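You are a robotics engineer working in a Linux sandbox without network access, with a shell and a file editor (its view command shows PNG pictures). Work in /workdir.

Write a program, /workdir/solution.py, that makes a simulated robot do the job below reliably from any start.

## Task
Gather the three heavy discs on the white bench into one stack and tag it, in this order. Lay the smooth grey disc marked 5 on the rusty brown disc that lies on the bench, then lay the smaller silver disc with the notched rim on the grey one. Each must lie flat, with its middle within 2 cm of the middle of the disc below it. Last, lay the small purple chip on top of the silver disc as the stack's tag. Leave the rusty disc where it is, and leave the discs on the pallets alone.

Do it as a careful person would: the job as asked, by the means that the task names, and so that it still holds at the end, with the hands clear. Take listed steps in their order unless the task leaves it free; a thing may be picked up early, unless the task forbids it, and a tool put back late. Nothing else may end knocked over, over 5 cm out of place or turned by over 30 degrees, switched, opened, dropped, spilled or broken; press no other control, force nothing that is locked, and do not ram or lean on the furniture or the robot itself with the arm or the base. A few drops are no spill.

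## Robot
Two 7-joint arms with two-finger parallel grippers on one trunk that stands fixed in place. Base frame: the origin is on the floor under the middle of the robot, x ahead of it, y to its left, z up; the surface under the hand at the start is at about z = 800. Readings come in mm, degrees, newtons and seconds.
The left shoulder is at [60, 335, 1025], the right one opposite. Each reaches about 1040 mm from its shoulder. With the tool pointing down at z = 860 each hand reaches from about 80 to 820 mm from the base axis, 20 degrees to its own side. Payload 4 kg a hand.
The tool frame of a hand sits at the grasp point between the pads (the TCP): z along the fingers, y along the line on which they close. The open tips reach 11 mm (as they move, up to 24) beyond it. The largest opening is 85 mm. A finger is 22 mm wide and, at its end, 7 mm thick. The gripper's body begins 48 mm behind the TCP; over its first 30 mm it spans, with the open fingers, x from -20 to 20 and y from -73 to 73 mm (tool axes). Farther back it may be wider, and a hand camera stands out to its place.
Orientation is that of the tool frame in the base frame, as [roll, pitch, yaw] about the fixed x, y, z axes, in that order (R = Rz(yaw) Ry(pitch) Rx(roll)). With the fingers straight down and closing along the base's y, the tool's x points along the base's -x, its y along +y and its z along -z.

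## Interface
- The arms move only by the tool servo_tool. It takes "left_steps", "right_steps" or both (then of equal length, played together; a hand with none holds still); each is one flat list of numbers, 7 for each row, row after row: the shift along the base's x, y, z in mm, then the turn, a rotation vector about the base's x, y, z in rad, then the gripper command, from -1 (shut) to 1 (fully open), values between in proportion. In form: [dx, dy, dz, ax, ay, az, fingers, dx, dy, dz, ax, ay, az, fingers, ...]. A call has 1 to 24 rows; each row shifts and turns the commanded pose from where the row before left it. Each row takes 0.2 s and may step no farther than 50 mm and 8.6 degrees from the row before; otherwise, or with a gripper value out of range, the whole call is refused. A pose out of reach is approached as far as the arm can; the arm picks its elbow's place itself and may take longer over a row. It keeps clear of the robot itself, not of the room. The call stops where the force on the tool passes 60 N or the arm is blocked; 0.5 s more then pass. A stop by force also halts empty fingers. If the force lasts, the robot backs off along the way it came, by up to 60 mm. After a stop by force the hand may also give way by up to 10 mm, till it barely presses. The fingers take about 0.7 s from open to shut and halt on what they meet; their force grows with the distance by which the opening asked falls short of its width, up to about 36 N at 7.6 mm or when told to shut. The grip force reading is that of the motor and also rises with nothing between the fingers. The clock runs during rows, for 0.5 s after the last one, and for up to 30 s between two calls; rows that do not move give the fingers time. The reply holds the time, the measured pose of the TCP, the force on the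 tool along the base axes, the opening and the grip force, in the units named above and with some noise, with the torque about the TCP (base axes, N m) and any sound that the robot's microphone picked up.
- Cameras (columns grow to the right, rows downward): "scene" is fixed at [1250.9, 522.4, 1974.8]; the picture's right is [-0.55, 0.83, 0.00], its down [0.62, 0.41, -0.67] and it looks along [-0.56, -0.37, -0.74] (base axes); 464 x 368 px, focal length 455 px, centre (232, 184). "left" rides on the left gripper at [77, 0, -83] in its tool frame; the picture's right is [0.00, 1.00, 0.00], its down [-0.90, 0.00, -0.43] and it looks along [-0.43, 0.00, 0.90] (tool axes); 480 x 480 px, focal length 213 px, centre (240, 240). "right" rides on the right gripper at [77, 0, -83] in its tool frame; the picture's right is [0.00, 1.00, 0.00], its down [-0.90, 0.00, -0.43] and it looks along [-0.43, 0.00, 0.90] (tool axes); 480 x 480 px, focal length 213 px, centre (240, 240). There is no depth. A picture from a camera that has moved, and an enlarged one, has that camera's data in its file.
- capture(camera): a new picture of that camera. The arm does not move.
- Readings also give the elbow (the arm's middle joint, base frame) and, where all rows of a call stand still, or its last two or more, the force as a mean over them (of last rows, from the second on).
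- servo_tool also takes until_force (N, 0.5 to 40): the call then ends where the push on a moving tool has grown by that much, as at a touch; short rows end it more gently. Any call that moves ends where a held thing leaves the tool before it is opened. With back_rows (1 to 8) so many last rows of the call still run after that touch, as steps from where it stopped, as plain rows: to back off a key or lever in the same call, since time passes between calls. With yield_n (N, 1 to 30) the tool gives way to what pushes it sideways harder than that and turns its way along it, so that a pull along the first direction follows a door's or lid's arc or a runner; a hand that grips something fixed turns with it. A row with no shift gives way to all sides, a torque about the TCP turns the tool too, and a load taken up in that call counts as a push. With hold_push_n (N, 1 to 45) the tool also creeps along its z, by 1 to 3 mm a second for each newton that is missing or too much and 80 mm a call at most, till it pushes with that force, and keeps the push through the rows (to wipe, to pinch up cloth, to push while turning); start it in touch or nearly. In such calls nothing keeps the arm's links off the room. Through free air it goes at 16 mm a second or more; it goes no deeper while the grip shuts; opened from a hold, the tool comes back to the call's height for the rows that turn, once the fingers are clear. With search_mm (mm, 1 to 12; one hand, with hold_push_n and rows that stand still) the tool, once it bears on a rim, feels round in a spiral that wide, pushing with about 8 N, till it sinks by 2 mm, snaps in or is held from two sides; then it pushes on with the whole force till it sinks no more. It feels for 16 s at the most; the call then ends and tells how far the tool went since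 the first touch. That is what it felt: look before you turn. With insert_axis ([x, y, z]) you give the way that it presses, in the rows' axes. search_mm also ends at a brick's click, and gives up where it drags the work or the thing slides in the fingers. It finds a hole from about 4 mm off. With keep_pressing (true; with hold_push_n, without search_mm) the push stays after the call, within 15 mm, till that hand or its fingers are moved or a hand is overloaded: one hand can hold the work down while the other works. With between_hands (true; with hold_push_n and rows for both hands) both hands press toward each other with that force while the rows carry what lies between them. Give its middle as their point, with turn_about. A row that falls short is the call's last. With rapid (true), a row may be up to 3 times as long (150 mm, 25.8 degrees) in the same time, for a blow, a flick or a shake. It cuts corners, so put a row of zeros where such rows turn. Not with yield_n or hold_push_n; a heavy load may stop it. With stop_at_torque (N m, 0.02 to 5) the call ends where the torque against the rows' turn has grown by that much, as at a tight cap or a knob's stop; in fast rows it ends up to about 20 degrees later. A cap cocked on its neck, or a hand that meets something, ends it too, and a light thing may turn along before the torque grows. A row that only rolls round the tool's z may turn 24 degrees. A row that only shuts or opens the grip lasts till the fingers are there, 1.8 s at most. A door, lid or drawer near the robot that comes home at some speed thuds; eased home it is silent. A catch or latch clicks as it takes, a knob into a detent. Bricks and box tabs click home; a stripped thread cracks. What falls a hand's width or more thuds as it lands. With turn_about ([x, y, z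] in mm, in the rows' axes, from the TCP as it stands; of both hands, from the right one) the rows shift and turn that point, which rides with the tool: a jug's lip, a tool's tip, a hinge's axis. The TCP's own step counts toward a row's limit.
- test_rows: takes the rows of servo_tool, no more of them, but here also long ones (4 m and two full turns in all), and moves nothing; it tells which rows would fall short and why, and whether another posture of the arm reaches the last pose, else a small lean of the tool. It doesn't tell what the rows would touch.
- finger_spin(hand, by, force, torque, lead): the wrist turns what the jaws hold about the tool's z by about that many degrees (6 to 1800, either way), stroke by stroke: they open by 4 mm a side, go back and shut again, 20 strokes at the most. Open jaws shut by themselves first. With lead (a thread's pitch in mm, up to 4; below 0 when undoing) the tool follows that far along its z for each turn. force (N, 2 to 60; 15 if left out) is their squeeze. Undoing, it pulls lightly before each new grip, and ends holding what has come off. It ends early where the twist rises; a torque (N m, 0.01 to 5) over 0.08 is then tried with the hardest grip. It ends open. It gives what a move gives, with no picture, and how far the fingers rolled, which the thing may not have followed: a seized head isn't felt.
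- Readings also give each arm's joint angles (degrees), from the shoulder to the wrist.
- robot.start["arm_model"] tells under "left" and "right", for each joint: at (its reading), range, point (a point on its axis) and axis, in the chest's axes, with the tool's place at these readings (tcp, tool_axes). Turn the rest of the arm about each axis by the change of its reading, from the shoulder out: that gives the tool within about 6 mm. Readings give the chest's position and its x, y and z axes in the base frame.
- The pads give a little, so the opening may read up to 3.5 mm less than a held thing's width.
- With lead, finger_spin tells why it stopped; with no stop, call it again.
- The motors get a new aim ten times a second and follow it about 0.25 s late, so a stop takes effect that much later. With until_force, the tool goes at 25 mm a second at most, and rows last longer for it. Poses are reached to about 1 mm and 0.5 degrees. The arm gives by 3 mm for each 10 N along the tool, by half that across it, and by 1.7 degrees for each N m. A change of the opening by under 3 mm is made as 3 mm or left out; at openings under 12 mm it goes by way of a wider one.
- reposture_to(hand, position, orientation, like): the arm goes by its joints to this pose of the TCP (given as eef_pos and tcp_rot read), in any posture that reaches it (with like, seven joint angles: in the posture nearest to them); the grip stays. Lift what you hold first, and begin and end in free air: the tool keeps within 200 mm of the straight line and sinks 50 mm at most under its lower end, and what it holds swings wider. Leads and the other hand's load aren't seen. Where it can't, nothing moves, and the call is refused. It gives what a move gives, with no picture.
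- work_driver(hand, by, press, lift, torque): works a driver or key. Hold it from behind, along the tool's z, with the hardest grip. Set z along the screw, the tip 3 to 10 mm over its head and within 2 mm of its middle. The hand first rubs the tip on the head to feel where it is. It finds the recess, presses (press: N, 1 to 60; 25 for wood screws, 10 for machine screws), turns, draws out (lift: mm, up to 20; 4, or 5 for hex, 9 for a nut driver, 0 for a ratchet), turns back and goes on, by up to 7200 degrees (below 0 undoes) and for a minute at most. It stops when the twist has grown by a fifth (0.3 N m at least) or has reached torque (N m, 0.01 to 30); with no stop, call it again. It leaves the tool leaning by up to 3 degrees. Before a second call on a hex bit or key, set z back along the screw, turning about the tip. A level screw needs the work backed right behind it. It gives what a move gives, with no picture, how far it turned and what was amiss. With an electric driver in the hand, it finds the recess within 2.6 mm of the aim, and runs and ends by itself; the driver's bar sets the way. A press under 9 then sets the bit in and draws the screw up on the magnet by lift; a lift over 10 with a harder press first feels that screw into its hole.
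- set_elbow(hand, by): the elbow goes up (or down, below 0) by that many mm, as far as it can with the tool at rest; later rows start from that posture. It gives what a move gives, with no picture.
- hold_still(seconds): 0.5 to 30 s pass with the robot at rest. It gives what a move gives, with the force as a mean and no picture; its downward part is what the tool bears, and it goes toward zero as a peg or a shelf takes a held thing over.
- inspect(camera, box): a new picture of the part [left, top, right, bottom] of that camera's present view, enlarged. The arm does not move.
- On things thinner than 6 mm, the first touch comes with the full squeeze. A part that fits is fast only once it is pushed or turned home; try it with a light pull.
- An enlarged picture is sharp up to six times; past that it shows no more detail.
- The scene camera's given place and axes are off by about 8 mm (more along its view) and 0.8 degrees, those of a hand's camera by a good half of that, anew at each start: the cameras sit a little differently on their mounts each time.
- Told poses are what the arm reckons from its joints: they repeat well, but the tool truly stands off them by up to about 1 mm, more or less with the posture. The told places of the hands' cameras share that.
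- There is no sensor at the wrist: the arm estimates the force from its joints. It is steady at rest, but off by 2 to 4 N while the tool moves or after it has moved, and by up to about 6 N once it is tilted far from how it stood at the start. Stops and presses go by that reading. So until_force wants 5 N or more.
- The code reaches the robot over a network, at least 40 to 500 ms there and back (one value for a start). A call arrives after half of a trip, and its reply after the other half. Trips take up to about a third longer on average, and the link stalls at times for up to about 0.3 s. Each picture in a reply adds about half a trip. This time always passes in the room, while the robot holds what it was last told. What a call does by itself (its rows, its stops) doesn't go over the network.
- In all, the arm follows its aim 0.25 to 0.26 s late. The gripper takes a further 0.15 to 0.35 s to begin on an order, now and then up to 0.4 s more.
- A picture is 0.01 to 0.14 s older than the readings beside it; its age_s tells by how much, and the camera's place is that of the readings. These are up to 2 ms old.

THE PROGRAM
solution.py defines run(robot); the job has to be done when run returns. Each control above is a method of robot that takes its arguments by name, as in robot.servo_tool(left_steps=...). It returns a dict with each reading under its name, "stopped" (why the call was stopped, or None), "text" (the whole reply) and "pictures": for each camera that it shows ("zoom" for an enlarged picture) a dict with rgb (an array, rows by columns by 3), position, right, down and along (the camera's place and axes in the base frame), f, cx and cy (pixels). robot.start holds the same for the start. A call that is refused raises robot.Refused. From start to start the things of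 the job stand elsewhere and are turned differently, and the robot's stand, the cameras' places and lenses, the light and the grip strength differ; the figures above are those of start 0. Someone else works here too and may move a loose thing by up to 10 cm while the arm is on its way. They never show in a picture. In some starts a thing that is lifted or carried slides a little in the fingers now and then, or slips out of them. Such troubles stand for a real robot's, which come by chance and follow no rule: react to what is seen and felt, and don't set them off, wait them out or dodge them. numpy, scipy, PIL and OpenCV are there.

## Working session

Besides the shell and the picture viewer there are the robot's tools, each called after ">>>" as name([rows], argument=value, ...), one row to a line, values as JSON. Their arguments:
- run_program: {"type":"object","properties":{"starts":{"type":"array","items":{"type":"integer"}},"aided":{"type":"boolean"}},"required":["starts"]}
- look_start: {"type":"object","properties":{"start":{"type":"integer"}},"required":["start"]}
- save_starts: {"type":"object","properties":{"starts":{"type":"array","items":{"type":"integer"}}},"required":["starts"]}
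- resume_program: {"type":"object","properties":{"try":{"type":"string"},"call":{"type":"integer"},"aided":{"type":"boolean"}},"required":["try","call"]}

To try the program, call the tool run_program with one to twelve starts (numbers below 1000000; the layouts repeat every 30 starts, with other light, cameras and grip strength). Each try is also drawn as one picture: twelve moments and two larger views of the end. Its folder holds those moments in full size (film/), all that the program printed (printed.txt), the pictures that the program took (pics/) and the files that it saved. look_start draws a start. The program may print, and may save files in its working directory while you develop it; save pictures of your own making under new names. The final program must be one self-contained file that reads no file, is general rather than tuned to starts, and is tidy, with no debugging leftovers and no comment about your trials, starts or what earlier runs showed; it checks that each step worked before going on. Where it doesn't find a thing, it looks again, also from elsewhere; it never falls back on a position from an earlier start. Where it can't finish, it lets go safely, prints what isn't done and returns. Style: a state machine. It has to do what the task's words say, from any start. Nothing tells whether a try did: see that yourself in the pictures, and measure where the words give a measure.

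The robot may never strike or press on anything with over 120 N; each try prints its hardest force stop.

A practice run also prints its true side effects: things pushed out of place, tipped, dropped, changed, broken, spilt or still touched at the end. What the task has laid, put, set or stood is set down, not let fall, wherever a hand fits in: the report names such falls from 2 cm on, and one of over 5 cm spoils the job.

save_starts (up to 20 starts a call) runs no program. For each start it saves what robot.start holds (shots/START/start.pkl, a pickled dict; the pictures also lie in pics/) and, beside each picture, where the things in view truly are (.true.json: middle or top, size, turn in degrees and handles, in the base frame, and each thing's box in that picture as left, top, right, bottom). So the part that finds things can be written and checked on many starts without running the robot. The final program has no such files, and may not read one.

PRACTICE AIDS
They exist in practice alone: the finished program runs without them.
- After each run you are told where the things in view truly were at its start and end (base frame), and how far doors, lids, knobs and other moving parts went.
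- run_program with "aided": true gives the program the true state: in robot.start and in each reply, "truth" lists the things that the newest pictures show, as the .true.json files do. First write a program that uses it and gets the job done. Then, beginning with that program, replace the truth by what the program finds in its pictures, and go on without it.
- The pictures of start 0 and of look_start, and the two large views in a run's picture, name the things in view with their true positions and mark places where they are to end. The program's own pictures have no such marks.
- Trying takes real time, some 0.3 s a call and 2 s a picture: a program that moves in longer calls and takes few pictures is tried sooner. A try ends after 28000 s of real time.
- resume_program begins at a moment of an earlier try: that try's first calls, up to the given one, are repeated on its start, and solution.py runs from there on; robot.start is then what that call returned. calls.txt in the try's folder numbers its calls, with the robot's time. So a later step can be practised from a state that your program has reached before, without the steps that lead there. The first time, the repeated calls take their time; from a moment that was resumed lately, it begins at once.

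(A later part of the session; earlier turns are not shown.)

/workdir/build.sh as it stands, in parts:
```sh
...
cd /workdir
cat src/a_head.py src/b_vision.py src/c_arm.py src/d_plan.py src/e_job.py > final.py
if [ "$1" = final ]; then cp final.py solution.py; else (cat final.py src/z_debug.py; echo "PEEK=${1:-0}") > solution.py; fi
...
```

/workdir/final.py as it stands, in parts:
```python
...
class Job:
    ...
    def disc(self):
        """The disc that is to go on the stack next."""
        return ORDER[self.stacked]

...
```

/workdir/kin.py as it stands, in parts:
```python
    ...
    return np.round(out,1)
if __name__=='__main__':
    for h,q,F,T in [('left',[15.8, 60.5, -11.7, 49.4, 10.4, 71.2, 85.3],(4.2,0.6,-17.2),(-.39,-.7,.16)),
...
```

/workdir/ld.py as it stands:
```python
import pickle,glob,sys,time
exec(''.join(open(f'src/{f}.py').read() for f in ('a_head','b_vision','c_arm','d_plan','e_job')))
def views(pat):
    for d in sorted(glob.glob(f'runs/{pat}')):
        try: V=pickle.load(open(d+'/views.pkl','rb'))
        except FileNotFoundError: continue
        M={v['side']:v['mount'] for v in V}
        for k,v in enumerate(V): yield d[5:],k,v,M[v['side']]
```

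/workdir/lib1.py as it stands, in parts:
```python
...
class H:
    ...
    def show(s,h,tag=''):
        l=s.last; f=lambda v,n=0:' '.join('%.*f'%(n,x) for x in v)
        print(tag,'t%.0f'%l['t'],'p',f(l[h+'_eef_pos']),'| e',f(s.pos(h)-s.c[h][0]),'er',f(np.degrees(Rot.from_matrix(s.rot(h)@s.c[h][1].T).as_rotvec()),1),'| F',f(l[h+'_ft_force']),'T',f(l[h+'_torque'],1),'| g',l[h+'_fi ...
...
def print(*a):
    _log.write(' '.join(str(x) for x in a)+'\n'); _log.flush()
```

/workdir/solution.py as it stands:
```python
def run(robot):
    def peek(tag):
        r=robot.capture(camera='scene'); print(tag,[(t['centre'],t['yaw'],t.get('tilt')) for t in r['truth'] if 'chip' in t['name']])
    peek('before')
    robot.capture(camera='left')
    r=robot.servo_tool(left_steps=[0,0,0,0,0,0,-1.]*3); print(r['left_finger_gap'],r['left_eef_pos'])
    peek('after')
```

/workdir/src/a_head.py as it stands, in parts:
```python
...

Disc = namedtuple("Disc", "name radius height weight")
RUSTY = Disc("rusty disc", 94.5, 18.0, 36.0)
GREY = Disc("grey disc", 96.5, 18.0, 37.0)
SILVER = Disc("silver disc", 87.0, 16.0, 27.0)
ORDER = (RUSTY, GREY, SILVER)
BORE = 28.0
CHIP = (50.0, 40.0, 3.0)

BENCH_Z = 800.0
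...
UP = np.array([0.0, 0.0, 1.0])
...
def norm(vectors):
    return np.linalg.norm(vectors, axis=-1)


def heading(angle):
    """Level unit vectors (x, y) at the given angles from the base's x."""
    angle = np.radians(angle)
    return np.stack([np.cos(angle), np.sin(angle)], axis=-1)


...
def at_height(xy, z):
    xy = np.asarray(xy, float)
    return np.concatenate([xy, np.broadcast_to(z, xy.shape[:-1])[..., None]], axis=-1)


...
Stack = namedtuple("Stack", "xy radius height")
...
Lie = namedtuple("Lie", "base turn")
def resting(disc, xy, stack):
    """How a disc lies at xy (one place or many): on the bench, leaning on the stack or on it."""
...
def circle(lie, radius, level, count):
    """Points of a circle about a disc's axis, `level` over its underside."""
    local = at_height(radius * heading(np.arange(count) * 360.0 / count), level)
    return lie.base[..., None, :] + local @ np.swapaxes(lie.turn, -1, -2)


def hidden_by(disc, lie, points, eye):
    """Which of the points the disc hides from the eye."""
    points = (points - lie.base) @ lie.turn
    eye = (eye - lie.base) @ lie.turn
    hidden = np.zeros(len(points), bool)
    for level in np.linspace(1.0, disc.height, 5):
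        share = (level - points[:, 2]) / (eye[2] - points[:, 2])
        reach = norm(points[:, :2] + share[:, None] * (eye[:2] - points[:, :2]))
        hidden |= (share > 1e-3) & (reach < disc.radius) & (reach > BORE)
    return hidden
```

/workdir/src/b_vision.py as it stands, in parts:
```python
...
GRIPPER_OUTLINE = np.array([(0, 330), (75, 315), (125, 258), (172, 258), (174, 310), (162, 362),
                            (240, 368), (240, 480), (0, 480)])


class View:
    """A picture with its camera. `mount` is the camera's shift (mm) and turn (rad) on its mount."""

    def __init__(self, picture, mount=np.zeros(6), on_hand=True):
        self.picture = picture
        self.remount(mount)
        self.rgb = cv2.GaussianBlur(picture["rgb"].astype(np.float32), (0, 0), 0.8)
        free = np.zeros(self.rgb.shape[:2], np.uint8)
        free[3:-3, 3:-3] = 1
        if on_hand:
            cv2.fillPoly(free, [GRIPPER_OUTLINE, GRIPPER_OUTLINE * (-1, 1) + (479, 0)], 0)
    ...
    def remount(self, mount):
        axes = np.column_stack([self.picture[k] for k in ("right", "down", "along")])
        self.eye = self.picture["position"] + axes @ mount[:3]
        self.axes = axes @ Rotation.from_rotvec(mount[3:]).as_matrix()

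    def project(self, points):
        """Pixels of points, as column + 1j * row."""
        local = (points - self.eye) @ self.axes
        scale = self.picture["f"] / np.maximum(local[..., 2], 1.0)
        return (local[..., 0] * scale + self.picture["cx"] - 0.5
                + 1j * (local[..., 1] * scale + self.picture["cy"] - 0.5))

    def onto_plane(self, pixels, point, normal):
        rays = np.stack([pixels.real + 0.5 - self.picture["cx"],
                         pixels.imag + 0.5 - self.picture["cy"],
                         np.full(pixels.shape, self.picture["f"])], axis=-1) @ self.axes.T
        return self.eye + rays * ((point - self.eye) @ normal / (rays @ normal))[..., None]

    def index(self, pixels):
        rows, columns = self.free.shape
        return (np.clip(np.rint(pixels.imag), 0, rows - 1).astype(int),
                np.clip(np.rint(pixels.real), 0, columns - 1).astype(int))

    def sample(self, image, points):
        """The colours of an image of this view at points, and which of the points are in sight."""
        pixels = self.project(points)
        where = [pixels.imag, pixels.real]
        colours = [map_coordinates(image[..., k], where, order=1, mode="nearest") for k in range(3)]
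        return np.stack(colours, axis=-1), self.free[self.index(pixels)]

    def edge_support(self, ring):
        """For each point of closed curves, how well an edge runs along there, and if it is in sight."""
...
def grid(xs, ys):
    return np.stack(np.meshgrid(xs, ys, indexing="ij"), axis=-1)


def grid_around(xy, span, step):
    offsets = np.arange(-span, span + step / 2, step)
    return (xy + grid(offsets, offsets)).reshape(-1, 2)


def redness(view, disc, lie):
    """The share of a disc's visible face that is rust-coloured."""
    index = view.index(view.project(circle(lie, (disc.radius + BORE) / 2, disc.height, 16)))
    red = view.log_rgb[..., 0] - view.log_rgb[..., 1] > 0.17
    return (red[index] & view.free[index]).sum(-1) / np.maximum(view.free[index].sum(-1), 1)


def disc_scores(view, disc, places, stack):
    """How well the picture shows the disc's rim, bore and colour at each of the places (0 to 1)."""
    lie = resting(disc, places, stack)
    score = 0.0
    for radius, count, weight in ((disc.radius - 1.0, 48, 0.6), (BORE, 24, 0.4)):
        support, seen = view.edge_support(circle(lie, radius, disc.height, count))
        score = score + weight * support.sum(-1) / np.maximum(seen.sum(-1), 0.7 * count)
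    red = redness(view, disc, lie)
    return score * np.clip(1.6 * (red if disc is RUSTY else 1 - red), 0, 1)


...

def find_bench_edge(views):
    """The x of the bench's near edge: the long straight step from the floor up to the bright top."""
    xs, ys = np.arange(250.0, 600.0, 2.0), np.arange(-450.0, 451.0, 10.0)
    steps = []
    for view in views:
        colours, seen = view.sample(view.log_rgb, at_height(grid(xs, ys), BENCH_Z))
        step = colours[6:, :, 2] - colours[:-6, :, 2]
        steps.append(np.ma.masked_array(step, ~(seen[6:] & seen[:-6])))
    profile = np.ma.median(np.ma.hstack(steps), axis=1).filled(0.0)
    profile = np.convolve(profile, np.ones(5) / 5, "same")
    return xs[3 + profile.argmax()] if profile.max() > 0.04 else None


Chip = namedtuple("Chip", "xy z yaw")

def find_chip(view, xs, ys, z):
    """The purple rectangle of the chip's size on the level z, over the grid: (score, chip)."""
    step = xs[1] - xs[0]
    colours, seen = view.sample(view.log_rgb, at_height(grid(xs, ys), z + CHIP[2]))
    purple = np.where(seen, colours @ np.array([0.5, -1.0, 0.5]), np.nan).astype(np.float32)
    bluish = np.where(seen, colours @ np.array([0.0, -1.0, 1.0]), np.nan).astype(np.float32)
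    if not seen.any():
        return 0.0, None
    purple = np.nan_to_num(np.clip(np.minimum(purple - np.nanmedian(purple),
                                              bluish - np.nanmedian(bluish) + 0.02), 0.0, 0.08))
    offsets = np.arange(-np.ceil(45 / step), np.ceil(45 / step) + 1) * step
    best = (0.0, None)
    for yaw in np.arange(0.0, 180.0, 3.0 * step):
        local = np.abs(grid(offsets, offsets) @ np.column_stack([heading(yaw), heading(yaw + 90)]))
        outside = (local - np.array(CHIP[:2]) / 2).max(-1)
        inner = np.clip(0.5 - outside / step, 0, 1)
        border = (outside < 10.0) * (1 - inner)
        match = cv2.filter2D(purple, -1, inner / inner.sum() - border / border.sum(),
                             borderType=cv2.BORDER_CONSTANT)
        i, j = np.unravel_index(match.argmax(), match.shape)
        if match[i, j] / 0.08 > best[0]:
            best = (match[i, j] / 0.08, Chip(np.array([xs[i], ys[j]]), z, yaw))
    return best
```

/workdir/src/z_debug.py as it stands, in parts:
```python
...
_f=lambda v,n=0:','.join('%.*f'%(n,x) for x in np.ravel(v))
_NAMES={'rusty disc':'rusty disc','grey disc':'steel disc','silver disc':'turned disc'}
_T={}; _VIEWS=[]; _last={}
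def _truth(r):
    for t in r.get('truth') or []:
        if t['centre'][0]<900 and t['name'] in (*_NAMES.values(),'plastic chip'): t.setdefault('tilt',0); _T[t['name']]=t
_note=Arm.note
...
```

```bash
cd /workdir; python3 - <<'E'
s=open('src/a_head.py').read()
s=s.replace('''Disc = namedtuple("Disc", "name radius height weight")
RUSTY = Disc("rusty disc", 94.5, 18.0, 36.0)
GREY = Disc("grey disc", 96.5, 18.0, 37.0)
SILVER = Disc("silver disc", 87.0, 16.0, 27.0)
''','''Disc = namedtuple("Disc", "name radius height weight notch_depth")
RUSTY = Disc("rusty disc", 94.5, 18.0, 36.0, 0.0)
GREY = Disc("grey disc", 96.5, 18.0, 37.0, 0.0)
SILVER = Disc("silver disc", 87.0, 16.0, 27.0, 2.8)
''').replace("BORE = 28.0\n","BORE = 28.0\nNOTCHES = 24\n")
s=s.replace("local = at_height(radius * heading(np.arange(count) * 360.0 / count), level)","local = at_height(np.asarray(radius)[..., None] * heading(np.arange(count) * 360.0 / count), level)")
i=s.index('\n\ndef hidden_by(')
s=s[:i]
open('src/a_head.py','w').write(s)

s=open('src/b_vision.py').read()
i=s.index('def disc_scores('); j=s.index('def find_bench_edge(')
s=s[:i]+'''def edge_radii(disc):
    """The mean radii at which the top edges of a disc's rim and bore show."""
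    return np.array([disc.radius - disc.notch_depth / 2, BORE]) - 0.6


def disc_scores(view, disc, places, stack, notch_phase=None):
    """How well the picture shows the disc's rim, bore and colour at each of the places (0 to 1)."""
    lie = resting(disc, places, stack)
    rim, bore = edge_radii(disc)
    if notch_phase is None:
        rim = np.full(50, rim)
    else:
        rim = rim + disc.notch_depth / 2 * np.cos(2 * np.pi * (np.arange(6 * NOTCHES) / 6 + notch_phase))
    score = 0.0
    for radii, weight in ((rim, 0.6), (np.full(24, bore), 0.4)):
        support, seen = view.edge_support(circle(lie, radii, disc.height, len(radii)))
        score = score + weight * support.sum(-1) / np.maximum(seen.sum(-1), 0.7 * len(radii))
    red = redness(view, disc, lie)
    return score * np.clip(1.6 * (red if disc is RUSTY else 1 - red), 0, 1)


def match_near(view, disc, xy, stack):
    """The best match of the disc within a few mm of xy: (score, middle)."""
    places = grid_around(xy, 6.0, 1.0)
    phases = np.arange(6) / 6 if disc.notch_depth else [None]
    scores = np.max([disc_scores(view, disc, places, stack, phase) for phase in phases], axis=0)
    return scores.max(), places[scores.argmax()]


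def edge_pixels(view, lie, radius, level, window):
    """Pixels of the strongest edge within `window` of a circle."""
    count = 100 if radius > 2 * BORE else 48
    offsets = np.arange(-window - 0.5, window + 0.6, 0.5)
    rings = np.stack([circle(lie, radius + offset, level, count) for offset in offsets], axis=1)
    colours, seen = view.sample(view.rgb, rings)
    change = norm(colours[:, 2:] - colours[:, :-2])
    peak = change.argmax(1)
    good = seen.all(1) & (change.max(1) > 4.0) & (peak > 0) & (peak < change.shape[1] - 1)
    return view.project(rings[np.arange(count), peak + 1][good])


def radial_errors(view, edges, lie, radii, level):
    """How far the pixels of rim and bore lie from the circles they should be on."""
    normal = lie.turn[:, 2]
    middle = lie.base + level * normal
    return np.concatenate([norm(view.onto_plane(pixels, middle, normal) - middle) - radius
                           for pixels, radius in zip(edges, radii)])


def refine_disc(view, disc, xy, stack):
    """Fit the top edges of rim and bore. Returns the middle and the pixels of the two edges."""
    lie = resting(disc, xy, stack)

    def circles(trial):
        return Lie(lie.base + at_height(trial[:2], 0.0), lie.turn), edge_radii(disc) + trial[2:]

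    fit = np.zeros(4)
    for window in (5.0, 3.5):
        moved, radii = circles(fit)
        edges = [edge_pixels(view, moved, radius, disc.height, window) for radius in radii]
        fit = least_squares(
            lambda trial: np.append(radial_errors(view, edges, *circles(trial), disc.height), 0.3 * trial),
            fit, loss="soft_l1", f_scale=0.7).x
    return xy + fit[:2], edges


# A disc in a picture: how well it matches, its middle, and the pixels of its rim and its bore.
Sighting = namedtuple("Sighting", "score xy edges")


def find_disc(view, disc, places, stack, expected=None):
    """The best sighting of the disc among the places, or None. The expected place is preferred."""
    scores = disc_scores(view, disc, places, stack)
    peaks = [] if expected is None else [expected]
    for _ in range(4):
        peaks.append(places[scores.argmax()])
        scores[norm(places - peaks[-1]) < 20.0] = 0.0
    rival = {GREY: SILVER, SILVER: GREY}.get(disc)
    matches = []
    for peak in peaks:
        score, xy = match_near(view, disc, peak, stack)
        on_bench = resting(disc, xy, stack).base[2] == BENCH_Z
        if score > LEAST_MATCH and not (rival and on_bench and match_near(view, rival, xy, None)[0] > score):
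            matches.append((score + 0.1 * (expected is not None and norm(xy - expected) < 15.0), xy))
    if not matches:
        return None
    score, xy = max(matches, key=lambda match: match[0])
    return Sighting(score, *refine_disc(view, disc, xy, stack))


def fit_mount(views, sightings, disc):
    """The camera's error on its mount under which sightings of a disc on the bench agree, and their scatter."""
    xy = np.mean([sighting.xy for sighting in sightings], axis=0)

    def misses(trial):
        lie = resting(disc, xy + trial[6:8], None)
        for view in views:
            view.remount(trial[:6])
        return np.concatenate([radial_errors(view, sighting.edges, lie, edge_radii(disc) + trial[8:], disc.height)
                               for view, sighting in zip(views, sightings)])

    spread = np.array([5.0, 5.0, 7.0, 0.008, 0.008, 0.008, 20.0, 20.0, 0.3, 0.5])
    fit = least_squares(lambda trial: np.append(misses(trial), 1.5 * trial / spread),
                        np.zeros(10), x_scale=spread, loss="soft_l1").x
    return fit[:6], np.percentile(np.abs(misses(fit)), 70)


'''+s[j:]
s=s.replace("\n\nclass View:","LEAST_MATCH = 0.36\n\n\nclass View:",1) if False else s.replace("(240, 368), (240, 480), (0, 480)])\n","(240, 368), (240, 480), (0, 480)])\nLEAST_MATCH = 0.36\n")
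i=s.index('def find_chip(')
s=s[:i]+'''def find_chip(view, xs, ys, z):
    """The violet rectangle of the chip's size on the level z, over the grid: (score, chip)."""
    step = xs[1] - xs[0]
    colours, seen = view.sample(view.rgb, at_height(grid(xs, ys), z + CHIP[2]))
    cast = np.median((view.rgb / (view.rgb[..., 1:2] + 1.0))[view.free], axis=0)
    red, _, blue = np.moveaxis(colours - cast * colours[..., 1:2], -1, 0)
    violet = (seen * np.clip(np.minimum(blue - 8.0, 2.0 * red + 20.0) / 20.0, 0, 1)).astype(np.float32)
    offsets = np.arange(-np.ceil(45 / step), np.ceil(45 / step) + 1) * step
    best = (0.0, None)
    for yaw in np.arange(0.0, 180.0, 3.0 * step):
        local = np.abs(grid(offsets, offsets) @ np.column_stack([heading(yaw), heading(yaw + 90)]))
        outside = (local - np.array(CHIP[:2]) / 2).max(-1)
        inner = np.clip(0.5 - outside / step, 0, 1)
        border = (outside < 10.0) * (1 - inner)
        match = cv2.filter2D(violet, -1, inner / inner.sum() - border / border.sum(),
                             borderType=cv2.BORDER_CONSTANT)
        i, j = np.unravel_index(match.argmax(), match.shape)
        if match[i, j] > best[0]:
            best = (match[i, j], Chip(np.array([xs[i], ys[j]]), z, yaw))
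    return best
'''
open('src/b_vision.py','w').write(s)
E
cat > tv2.py <<'E'
exec(open('ld.py').read())
from multiprocessing import Pool
EDGE=[420,470,420,470,420,470,370,420,370,470,420,420,420,470,370,470,470,420,420,370,370,470,420,470,420,420,420,370,470,370]
N={RUSTY:'rusty disc',GREY:'steel disc',SILVER:'turned disc'}
def one(x):
    d,k,v,m=x; T=v['truth']; V=View(v['pic'],v['mount']); out=[]
    if len(T)<4: return out
    cal=bool(v['mount'].any()); far=v['state']=='survey'
    P={c:np.array(T[n]['centre'][:2]) for c,n in N.items()}; Zc={c:T[n]['centre'][2] for c,n in N.items()}
    st=1+(norm(P[GREY]-P[RUSTY])<12); st+=(st==2 and norm(P[SILVER]-P[GREY])<12)
    S={RUSTY:None,GREY:Stack(P[RUSTY],94.5,18.),SILVER:Stack(P[GREY],96.5,36.) if st>1 else None}
    E=EDGE[int(d.split('start')[1])%30]
    pl=grid(np.arange(E,E+420,4.),np.arange(-680,760,4.)).reshape(-1,2)
    for i,c in enumerate(ORDER):
        if i<2 and norm(P[c]-P[ORDER[i+1]])<130: continue
        lie=resting(c,P[c],S[c]); vis=V.edge_support(circle(lie,c.radius,c.height,24))[1].mean()
        places=pl if far else pl[norm(pl-V.onto_plane(np.array(240+240j),np.array([0,0,810.]),UP)[:2])<260]
        if not len(places): continue
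        if vis>0.6:
            r=find_disc(V,c,grid_around(P[c],8,4.),S[c])
            e=r and norm((lambda l:l.base+l.turn[:,2]*c.height/2)(resting(c,r.xy,S[c]))[:2]-P[c])
            out.append(('true',c.name[:4],far,cal,r.score if r else 0,e or 0,d,k,round(vis,2)))
        rest=places[norm(places-P[c])>30]
        r=find_disc(V,c,rest,S[c])
        if r and norm(r.xy-P[c])>15: out.append(('false',c.name[:4],far,cal,r.score,norm(r.xy-P[c]),d,k,r.xy.round()))
    c=np.array(T['plastic chip']['centre']); z=852. if c[2]>840 else 800.
    if V.free[V.index(V.project(c+at_height(grid_around(np.zeros(2),25,25),0)))].all() and c[2]-z<3:
        a=np.arange(-60,60,4. if far else 2.); sc,ch=find_chip(V,c[0]+a,c[1]+a,z); out.append(('true','chip',far,cal,sc,norm(ch.xy-c[:2]) if ch else 99,d,k,z))
    for zz,xs,ys in ((800.,np.arange(E,E+420,4.),np.arange(-680,760,4.)),)+(((852.,P[SILVER][0]+np.arange(-130,130,2.),P[SILVER][1]+np.arange(-130,130,2.)),) if st==3 else ()):
        sc,ch=find_chip(V,xs,ys,zz)
        if ch and abs(V.project(at_height(ch.xy,zz))-V.project(c))>25: out.append(('false','chip',far,cal,sc,norm(ch.xy-c[:2]),d,k,ch.xy.round(),zz))
    return out
if __name__=='__main__':
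    cv2.setNumThreads(1)
    with Pool() as p: R=sum(p.map(one,list(views(sys.argv[1])),chunksize=4),[])
    pickle.dump(R,open('tv2.pkl','wb'))
    for key in sorted({r[:4] for r in R}):
        g=sorted((r for r in R if r[:4]==key),key=lambda r:r[4],reverse=key[0]=='false')
        print(key[0],key[1],'far' if key[2] else 'near','cal' if key[3] else 'raw',len(g),'med %.2f'%g[len(g)//2][4],*['%.2f(%s:%d %s)'%(r[4],r[6][:3]+r[6][9:].join('__')[:-1],r[7],r[8]) for r in g[:3]],'maxerr %.1f'%max(r[5] for r in g) if key[0]=='true' else '')
E
nproc; export OMP_NUM_THREADS=1 OPENBLAS_NUM_THREADS=1; time python3 tv2.py '01[23]*'
```

```text
2
false chip near raw 58 med 0.05 0.41(013_16:3 [530. 264.]) 0.16(013_5:6 [ 862. -404.]) 0.14(013_1:28 [ 870. -124.]) 
false chip near cal 67 med 0.04 0.13(013_104:13 [762. 180.]) 0.11(013_9:25 [862. 184.]) 0.10(013_9:19 [862. 184.]) 
false chip far raw 15 med 0.08 0.12(013_104:1 [762. 144.]) 0.12(013_1:27 [ 870. -136.]) 0.11(013_9:1 [ 862. -208.]) 
false chip far cal 10 med 0.04 0.09(013_9:27 [798. 227.]) 0.09(012_0:31 [816. 128.]) 0.07(013_9:28 [ 866. -396.]) 
false grey near raw 1 med 0.41 0.41(013_9:6 [ 737. -156.]) 
false grey near cal 9 med 0.43 0.55(013_16:22 [625.  -6.]) 0.52(013_9:24 [591.   9.]) 0.48(013_5:20 [581.  14.]) 
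false grey far raw 4 med 0.39 0.46(013_5:0 [ 613. -149.]) 0.46(013_9:1 [ 733. -143.]) 0.39(013_9:0 [ 742. -122.]) 
false grey far cal 1 med 0.42 0.42(013_16:10 [ 674. -160.]) 
false rust far raw 4 med 0.44 0.53(013_5:0 [668. 125.]) 0.46(013_9:1 [671. 103.]) 0.44(013_16:1 [728.  67.]) 
false rust far cal 1 med 0.42 0.42(013_16:11 [728.  67.]) 
false silv near raw 1 med 0.38 0.38(013_16:6 [ 706. -422.]) 
false silv near cal 14 med 0.38 0.49(013_14:20 [538.  92.]) 0.46(012_0:24 [591.  45.]) 0.45(013_16:22 [725.  65.]) 
false silv far cal 2 med 0.37 0.40(013_5:24 [650.  70.]) 0.37(013_9:28 [648.  71.]) 
true chip near raw 9 med 0.88 0.82(013_104:4 800.0) 0.84(013_14:4 800.0) 0.86(013_104:5 800.0) maxerr 7.2
true chip near cal 14 med 0.90 0.09(013_14:19 800.0) 0.79(013_104:19 800.0) 0.88(012_0:26 800.0) maxerr 16.0
true chip far raw 15 med 0.67 0.65(013_1:0 800.0) 0.65(013_1:31 800.0) 0.66(013_1:21 800.0) maxerr 14.4
true chip far cal 5 med 0.81 0.80(012_0:27 800.0) 0.81(012_0:30 800.0) 0.81(013_5:23 800.0) maxerr 4.0
true grey near raw 45 med 0.45 0.00(013_1:4 0.88) 0.00(013_1:9 0.88) 0.00(013_1:15 0.88) maxerr 8.8
true grey near cal 54 med 0.80 0.69(013_5:20 0.75) 0.70(013_14:19 0.88) 0.71(013_5:19 0.83) maxerr 2.4
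true grey far raw 26 med 0.69 0.66(013_1:5 1.0) 0.66(013_1:42 1.0) 0.67(013_1:32 1.0) maxerr 11.4
true grey far cal 2 med 0.74 0.74(013_16:11 1.0) 0.74(013_16:10 0.67) maxerr 1.9
true rust near raw 33 med 0.85 0.54(012_0:5 1.0) 0.57(012_0:4 0.88) 0.60(012_0:3 0.83) maxerr 13.9
true rust near cal 10 med 0.76 0.60(013_5:14 0.62) 0.61(013_9:18 0.62) 0.74(013_9:17 0.83) maxerr 2.6
true rust far raw 28 med 0.83 0.79(013_1:5 0.96) 0.79(013_1:41 0.96) 0.79(013_1:26 0.96) maxerr 13.6
true rust far cal 2 med 0.86 0.85(013_16:10 0.79) 0.86(013_16:11 0.96) maxerr 3.1
true silv near raw 13 med 0.71 0.38(013_16:6 0.79) 0.62(013_5:8 0.92) 0.63(013_9:9 1.0) maxerr 15.3
true silv near cal 40 med 0.76 0.63(012_0:23 0.88) 0.67(013_9:21 0.88) 0.69(013_104:16 0.83) maxerr 2.9
true silv far raw 15 med 0.85 0.71(013_16:1 1.0) 0.72(013_9:1 1.0) 0.74(013_5:1 1.0) maxerr 11.1
true silv far cal 9 med 0.81 0.75(013_16:11 1.0) 0.80(012_0:27 1.0) 0.81(012_0:30 1.0) maxerr 4.2
real	1m29.136s
user	2m38.132s
sys	0m13.783s
```

```bash
cd /workdir && cat build.sh && cat src/a_head.py src/b_vision.py
```

```text
#!/bin/bash
cd /workdir
cat src/a_head.py src/b_vision.py src/c_arm.py src/d_plan.py src/e_job.py > final.py
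if [ "$1" = final ]; then cp final.py solution.py; else (cat final.py src/z_debug.py; echo "PEEK=${1:-0}") > solution.py; fi
python3 -c "import ast;ast.parse(open('solution.py').read())" && wc -l final.py
"""Stack the grey and the silver disc on the rusty one and tag the stack with the purple chip.

The discs are wider than the jaws and too heavy for an outstretched arm, so each is pinched by
its ring wall (one finger in the bore, one on the rim) and always rests on something: it is
dragged beside the stack, its leading edge is lifted onto the stack, and then its trailing edge
is lifted and it is slid to the middle. The hand cameras check the outcome of every step, and
the next step is chosen from what they show. Lengths are in mm, angles in degrees.
"""
from collections import Counter, namedtuple
from itertools import product

import cv2
import numpy as np
from scipy.ndimage import map_coordinates
from scipy.optimize import least_squares
from scipy.sparse.csgraph import dijkstra
from scipy.spatial.transform import Rotation

Disc = namedtuple("Disc", "name radius height weight notch_depth")
RUSTY = Disc("rusty disc", 94.5, 18.0, 36.0, 0.0)
GREY = Disc("grey disc", 96.5, 18.0, 37.0, 0.0)
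SILVER = Disc("silver disc", 87.0, 16.0, 27.0, 2.8)
ORDER = (RUSTY, GREY, SILVER)
BORE = 28.0
NOTCHES = 24
CHIP = (50.0, 40.0, 3.0)

BENCH_Z = 800.0
BENCH_DEPTH = 400.0
UP = np.array([0.0, 0.0, 1.0])
FINGERS_DOWN = np.diag([-1.0, 1.0, -1.0])


# ---------------------------------------------------------------- geometry

def norm(vectors):
    return np.linalg.norm(vectors, axis=-1)


def heading(angle):
    """Level unit vectors (x, y) at the given angles from the base's x."""
    angle = np.radians(angle)
    return np.stack([np.cos(angle), np.sin(angle)], axis=-1)


def bearing(vector):
    return np.degrees(np.arctan2(vector[..., 1], vector[..., 0]))


def wrap(angle):
    return (angle + 180.0) % 360.0 - 180.0


def at_height(xy, z):
    xy = np.asarray(xy, float)
    return np.concatenate([xy, np.broadcast_to(z, xy.shape[:-1])[..., None]], axis=-1)


def yawed(angle):
    return Rotation.from_euler("z", angle, degrees=True).as_matrix()


def tipped(toward, tilt):
    """The rotations that raise the side facing `toward` by `tilt`."""
    axis = at_height(heading(np.asarray(toward) - 90.0), 0.0)
    return Rotation.from_rotvec(axis * np.radians(np.asarray(tilt, float))[..., None]).as_matrix()


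def distance_to_segment(point, start, end):
    span = end - start
    share = np.sum((point - start) * span, -1) / np.maximum(np.sum(span * span, -1), 1e-9)
    return norm(start + np.clip(share, 0, 1)[..., None] * span - point)


# The top of a stack: its middle, its radius and its height over the bench.
Stack = namedtuple("Stack", "xy radius height")

# How a disc lies: the middle of its underside, and its turn from lying flat.
Lie = namedtuple("Lie", "base turn")


def resting(disc, xy, stack):
    """How a disc lies at xy (one place or many): on the bench, leaning on the stack or on it."""
    xy = np.asarray(xy, float)
    tilt = rise = toward = np.zeros(xy.shape[:-1])
    if stack is not None:
        beyond = norm(stack.xy - xy) - stack.radius
        toward = bearing(stack.xy - xy)
        for _ in range(4):
            tilt = np.arctan2(stack.height, np.maximum(beyond, 0) + disc.radius * np.cos(tilt))
        tilt = np.where((beyond > 0) & (beyond < disc.radius - 2), tilt, 0.0)
        rise = np.where(beyond <= 0, stack.height, disc.radius * np.sin(tilt))
    return Lie(at_height(xy, BENCH_Z + rise), tipped(toward, np.degrees(tilt)))


def circle(lie, radius, level, count):
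    """Points of a circle about a disc's axis, `level` over its underside."""
    local = at_height(np.asarray(radius)[..., None] * heading(np.arange(count) * 360.0 / count), level)
    return lie.base[..., None, :] + local @ np.swapaxes(lie.turn, -1, -2)

# ---------------------------------------------------------------- vision

# The part of a hand's picture that the open gripper can cover (left half, mirrored).
GRIPPER_OUTLINE = np.array([(0, 330), (75, 315), (125, 258), (172, 258), (174, 310), (162, 362),
                            (240, 368), (240, 480), (0, 480)])
LEAST_MATCH = 0.36


class View:
    """A picture with its camera. `mount` is the camera's shift (mm) and turn (rad) on its mount."""

    def __init__(self, picture, mount=np.zeros(6), on_hand=True):
        self.picture = picture
        self.remount(mount)
        self.rgb = cv2.GaussianBlur(picture["rgb"].astype(np.float32), (0, 0), 0.8)
        free = np.zeros(self.rgb.shape[:2], np.uint8)
        free[3:-3, 3:-3] = 1
        if on_hand:
            cv2.fillPoly(free, [GRIPPER_OUTLINE, GRIPPER_OUTLINE * (-1, 1) + (479, 0)], 0)
        self.free = free.astype(bool)
        gx = cv2.Sobel(self.rgb, cv2.CV_32F, 1, 0, scale=0.125)
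        gy = cv2.Sobel(self.rgb, cv2.CV_32F, 0, 1, scale=0.125)
        xx, yy, xy = (gx * gx).mean(-1), (gy * gy).mean(-1), (gx * gy).mean(-1)
        edges = np.dstack([xx - yy, 2 * xy]) / (xx + yy + 9.0)[..., None]
        self.edges = cv2.GaussianBlur(edges, (0, 0), 0.8) @ np.array([1, 1j], np.complex64)
        self.log_rgb = np.log(self.rgb + 10.0)

    def remount(self, mount):
        axes = np.column_stack([self.picture[k] for k in ("right", "down", "along")])
        self.eye = self.picture["position"] + axes @ mount[:3]
        self.axes = axes @ Rotation.from_rotvec(mount[3:]).as_matrix()

    def project(self, points):
        """Pixels of points, as column + 1j * row."""
        local = (points - self.eye) @ self.axes
        scale = self.picture["f"] / np.maximum(local[..., 2], 1.0)
        return (local[..., 0] * scale + self.picture["cx"] - 0.5
                + 1j * (local[..., 1] * scale + self.picture["cy"] - 0.5))

    def onto_plane(self, pixels, point, normal):
        rays = np.stack([pixels.real + 0.5 - self.picture["cx"],
                         pixels.imag + 0.5 - self.picture["cy"],
                         np.full(pixels.shape, self.picture["f"])], axis=-1) @ self.axes.T
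        return self.eye + rays * ((point - self.eye) @ normal / (rays @ normal))[..., None]

    def index(self, pixels):
        rows, columns = self.free.shape
        return (np.clip(np.rint(pixels.imag), 0, rows - 1).astype(int),
                np.clip(np.rint(pixels.real), 0, columns - 1).astype(int))

    def sample(self, image, points):
        """The colours of an image of this view at points, and which of the points are in sight."""
        pixels = self.project(points)
        where = [pixels.imag, pixels.real]
        colours = [map_coordinates(image[..., k], where, order=1, mode="nearest") for k in range(3)]
        return np.stack(colours, axis=-1), self.free[self.index(pixels)]

    def edge_support(self, ring):
        """For each point of closed curves, how well an edge runs along there, and if it is in sight."""
        pixels = self.project(ring)
        tangent = np.roll(pixels, -1, -1) - np.roll(pixels, 1, -1)
        across = -(tangent / np.maximum(np.abs(tangent), 1e-6)) ** 2
        index = self.index(pixels)
        return (self.edges[index] * across.conj()).real * self.free[index], self.free[index]


def grid(xs, ys):
    return np.stack(np.meshgrid(xs, ys, indexing="ij"), axis=-1)


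def grid_around(xy, span, step):
    offsets = np.arange(-span, span + step / 2, step)
    return (xy + grid(offsets, offsets)).reshape(-1, 2)


def redness(view, disc, lie):
    """The share of a disc's visible face that is rust-coloured."""
    index = view.index(view.project(circle(lie, (disc.radius + BORE) / 2, disc.height, 16)))
    red = view.log_rgb[..., 0] - view.log_rgb[..., 1] > 0.17
    return (red[index] & view.free[index]).sum(-1) / np.maximum(view.free[index].sum(-1), 1)


def edge_radii(disc):
    """The mean radii at which the top edges of a disc's rim and bore show."""
    return np.array([disc.radius - disc.notch_depth / 2, BORE]) - 0.6


def disc_scores(view, disc, places, stack, notch_phase=None):
    """How well the picture shows the disc's rim, bore and colour at each of the places (0 to 1)."""
    lie = resting(disc, places, stack)
    rim, bore = edge_radii(disc)
    if notch_phase is None:
        rim = np.full(50, rim)
    else:
        rim = rim + disc.notch_depth / 2 * np.cos(2 * np.pi * (np.arange(6 * NOTCHES) / 6 + notch_phase))
    score = 0.0
    for radii, weight in ((rim, 0.6), (np.full(24, bore), 0.4)):
        support, seen = view.edge_support(circle(lie, radii, disc.height, len(radii)))
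        score = score + weight * support.sum(-1) / np.maximum(seen.sum(-1), 0.7 * len(radii))
    red = redness(view, disc, lie)
    return score * np.clip(1.6 * (red if disc is RUSTY else 1 - red), 0, 1)


def match_near(view, disc, xy, stack):
    """The best match of the disc within a few mm of xy: (score, middle)."""
    places = grid_around(xy, 6.0, 1.0)
    phases = np.arange(6) / 6 if disc.notch_depth else [None]
    scores = np.max([disc_scores(view, disc, places, stack, phase) for phase in phases], axis=0)
    return scores.max(), places[scores.argmax()]


def edge_pixels(view, lie, radius, level, window):
    """Pixels of the strongest edge within `window` of a circle."""
    count = 100 if radius > 2 * BORE else 48
    offsets = np.arange(-window - 0.5, window + 0.6, 0.5)
    rings = np.stack([circle(lie, radius + offset, level, count) for offset in offsets], axis=1)
    colours, seen = view.sample(view.rgb, rings)
    change = norm(colours[:, 2:] - colours[:, :-2])
    peak = change.argmax(1)
    good = seen.all(1) & (change.max(1) > 4.0) & (peak > 0) & (peak < change.shape[1] - 1)
    return view.project(rings[np.arange(count), peak + 1][good])


def radial_errors(view, edges, lie, radii, level):
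    """How far the pixels of rim and bore lie from the circles they should be on."""
    normal = lie.turn[:, 2]
    middle = lie.base + level * normal
    return np.concatenate([norm(view.onto_plane(pixels, middle, normal) - middle) - radius
                           for pixels, radius in zip(edges, radii)])


def refine_disc(view, disc, xy, stack):
    """Fit the top edges of rim and bore. Returns the middle and the pixels of the two edges."""
    lie = resting(disc, xy, stack)

    def circles(trial):
        return Lie(lie.base + at_height(trial[:2], 0.0), lie.turn), edge_radii(disc) + trial[2:]

    fit = np.zeros(4)
    for window in (5.0, 3.5):
        moved, radii = circles(fit)
        edges = [edge_pixels(view, moved, radius, disc.height, window) for radius in radii]
        fit = least_squares(
            lambda trial: np.append(radial_errors(view, edges, *circles(trial), disc.height), 0.3 * trial),
            fit, loss="soft_l1", f_scale=0.7).x
    return xy + fit[:2], edges


# A disc in a picture: how well it matches, its middle, and the pixels of its rim and its bore.
Sighting = namedtuple("Sighting", "score xy edges")


def find_disc(view, disc, places, stack, expected=None):
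    """The best sighting of the disc among the places, or None. The expected place is preferred."""
    scores = disc_scores(view, disc, places, stack)
    peaks = [] if expected is None else [expected]
    for _ in range(4):
        peaks.append(places[scores.argmax()])
        scores[norm(places - peaks[-1]) < 20.0] = 0.0
    rival = {GREY: SILVER, SILVER: GREY}.get(disc)
    matches = []
    for peak in peaks:
        score, xy = match_near(view, disc, peak, stack)
        on_bench = resting(disc, xy, stack).base[2] == BENCH_Z
        if score > LEAST_MATCH and not (rival and on_bench and match_near(view, rival, xy, None)[0] > score):
            matches.append((score + 0.1 * (expected is not None and norm(xy - expected) < 15.0), xy))
    if not matches:
        return None
    score, xy = max(matches, key=lambda match: match[0])
    return Sighting(score, *refine_disc(view, disc, xy, stack))


def fit_mount(views, sightings, disc):
    """The camera's error on its mount under which sightings of a disc on the bench agree, and their scatter."""
    xy = np.mean([sighting.xy for sighting in sightings], axis=0)

    def misses(trial):
        lie = resting(disc, xy + trial[6:8], None)
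        for view in views:
            view.remount(trial[:6])
        return np.concatenate([radial_errors(view, sighting.edges, lie, edge_radii(disc) + trial[8:], disc.height)
                               for view, sighting in zip(views, sightings)])

    spread = np.array([5.0, 5.0, 7.0, 0.008, 0.008, 0.008, 20.0, 20.0, 0.3, 0.5])
    fit = least_squares(lambda trial: np.append(misses(trial), 1.5 * trial / spread),
                        np.zeros(10), x_scale=spread, loss="soft_l1").x
    return fit[:6], np.percentile(np.abs(misses(fit)), 70)


def find_bench_edge(views):
    """The x of the bench's near edge: the long straight step from the floor up to the bright top."""
    xs, ys = np.arange(250.0, 600.0, 2.0), np.arange(-450.0, 451.0, 10.0)
    steps = []
    for view in views:
        colours, seen = view.sample(view.log_rgb, at_height(grid(xs, ys), BENCH_Z))
        step = colours[6:, :, 2] - colours[:-6, :, 2]
        steps.append(np.ma.masked_array(step, ~(seen[6:] & seen[:-6])))
    profile = np.ma.median(np.ma.hstack(steps), axis=1).filled(0.0)
    profile = np.convolve(profile, np.ones(5) / 5, "same")
    return xs[3 + profile.argmax()] if profile.max() > 0.04 else None


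Chip = namedtuple("Chip", "xy z yaw")


def find_chip(view, xs, ys, z):
    """The violet rectangle of the chip's size on the level z, over the grid: (score, chip)."""
    step = xs[1] - xs[0]
    colours, seen = view.sample(view.rgb, at_height(grid(xs, ys), z + CHIP[2]))
    cast = np.median((view.rgb / (view.rgb[..., 1:2] + 1.0))[view.free], axis=0)
    red, _, blue = np.moveaxis(colours - cast * colours[..., 1:2], -1, 0)
    violet = (seen * np.clip(np.minimum(blue - 8.0, 2.0 * red + 20.0) / 20.0, 0, 1)).astype(np.float32)
    offsets = np.arange(-np.ceil(45 / step), np.ceil(45 / step) + 1) * step
    best = (0.0, None)
    for yaw in np.arange(0.0, 180.0, 3.0 * step):
        local = np.abs(grid(offsets, offsets) @ np.column_stack([heading(yaw), heading(yaw + 90)]))
        outside = (local - np.array(CHIP[:2]) / 2).max(-1)
        inner = np.clip(0.5 - outside / step, 0, 1)
        border = (outside < 10.0) * (1 - inner)
        match = cv2.filter2D(violet, -1, inner / inner.sum() - border / border.sum(),
                             borderType=cv2.BORDER_CONSTANT)
        i, j = np.unravel_index(match.argmax(), match.shape)
        if match[i, j] > best[0]:
            best = (match[i, j], Chip(np.array([xs[i], ys[j]]), z, yaw))
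    return best
```

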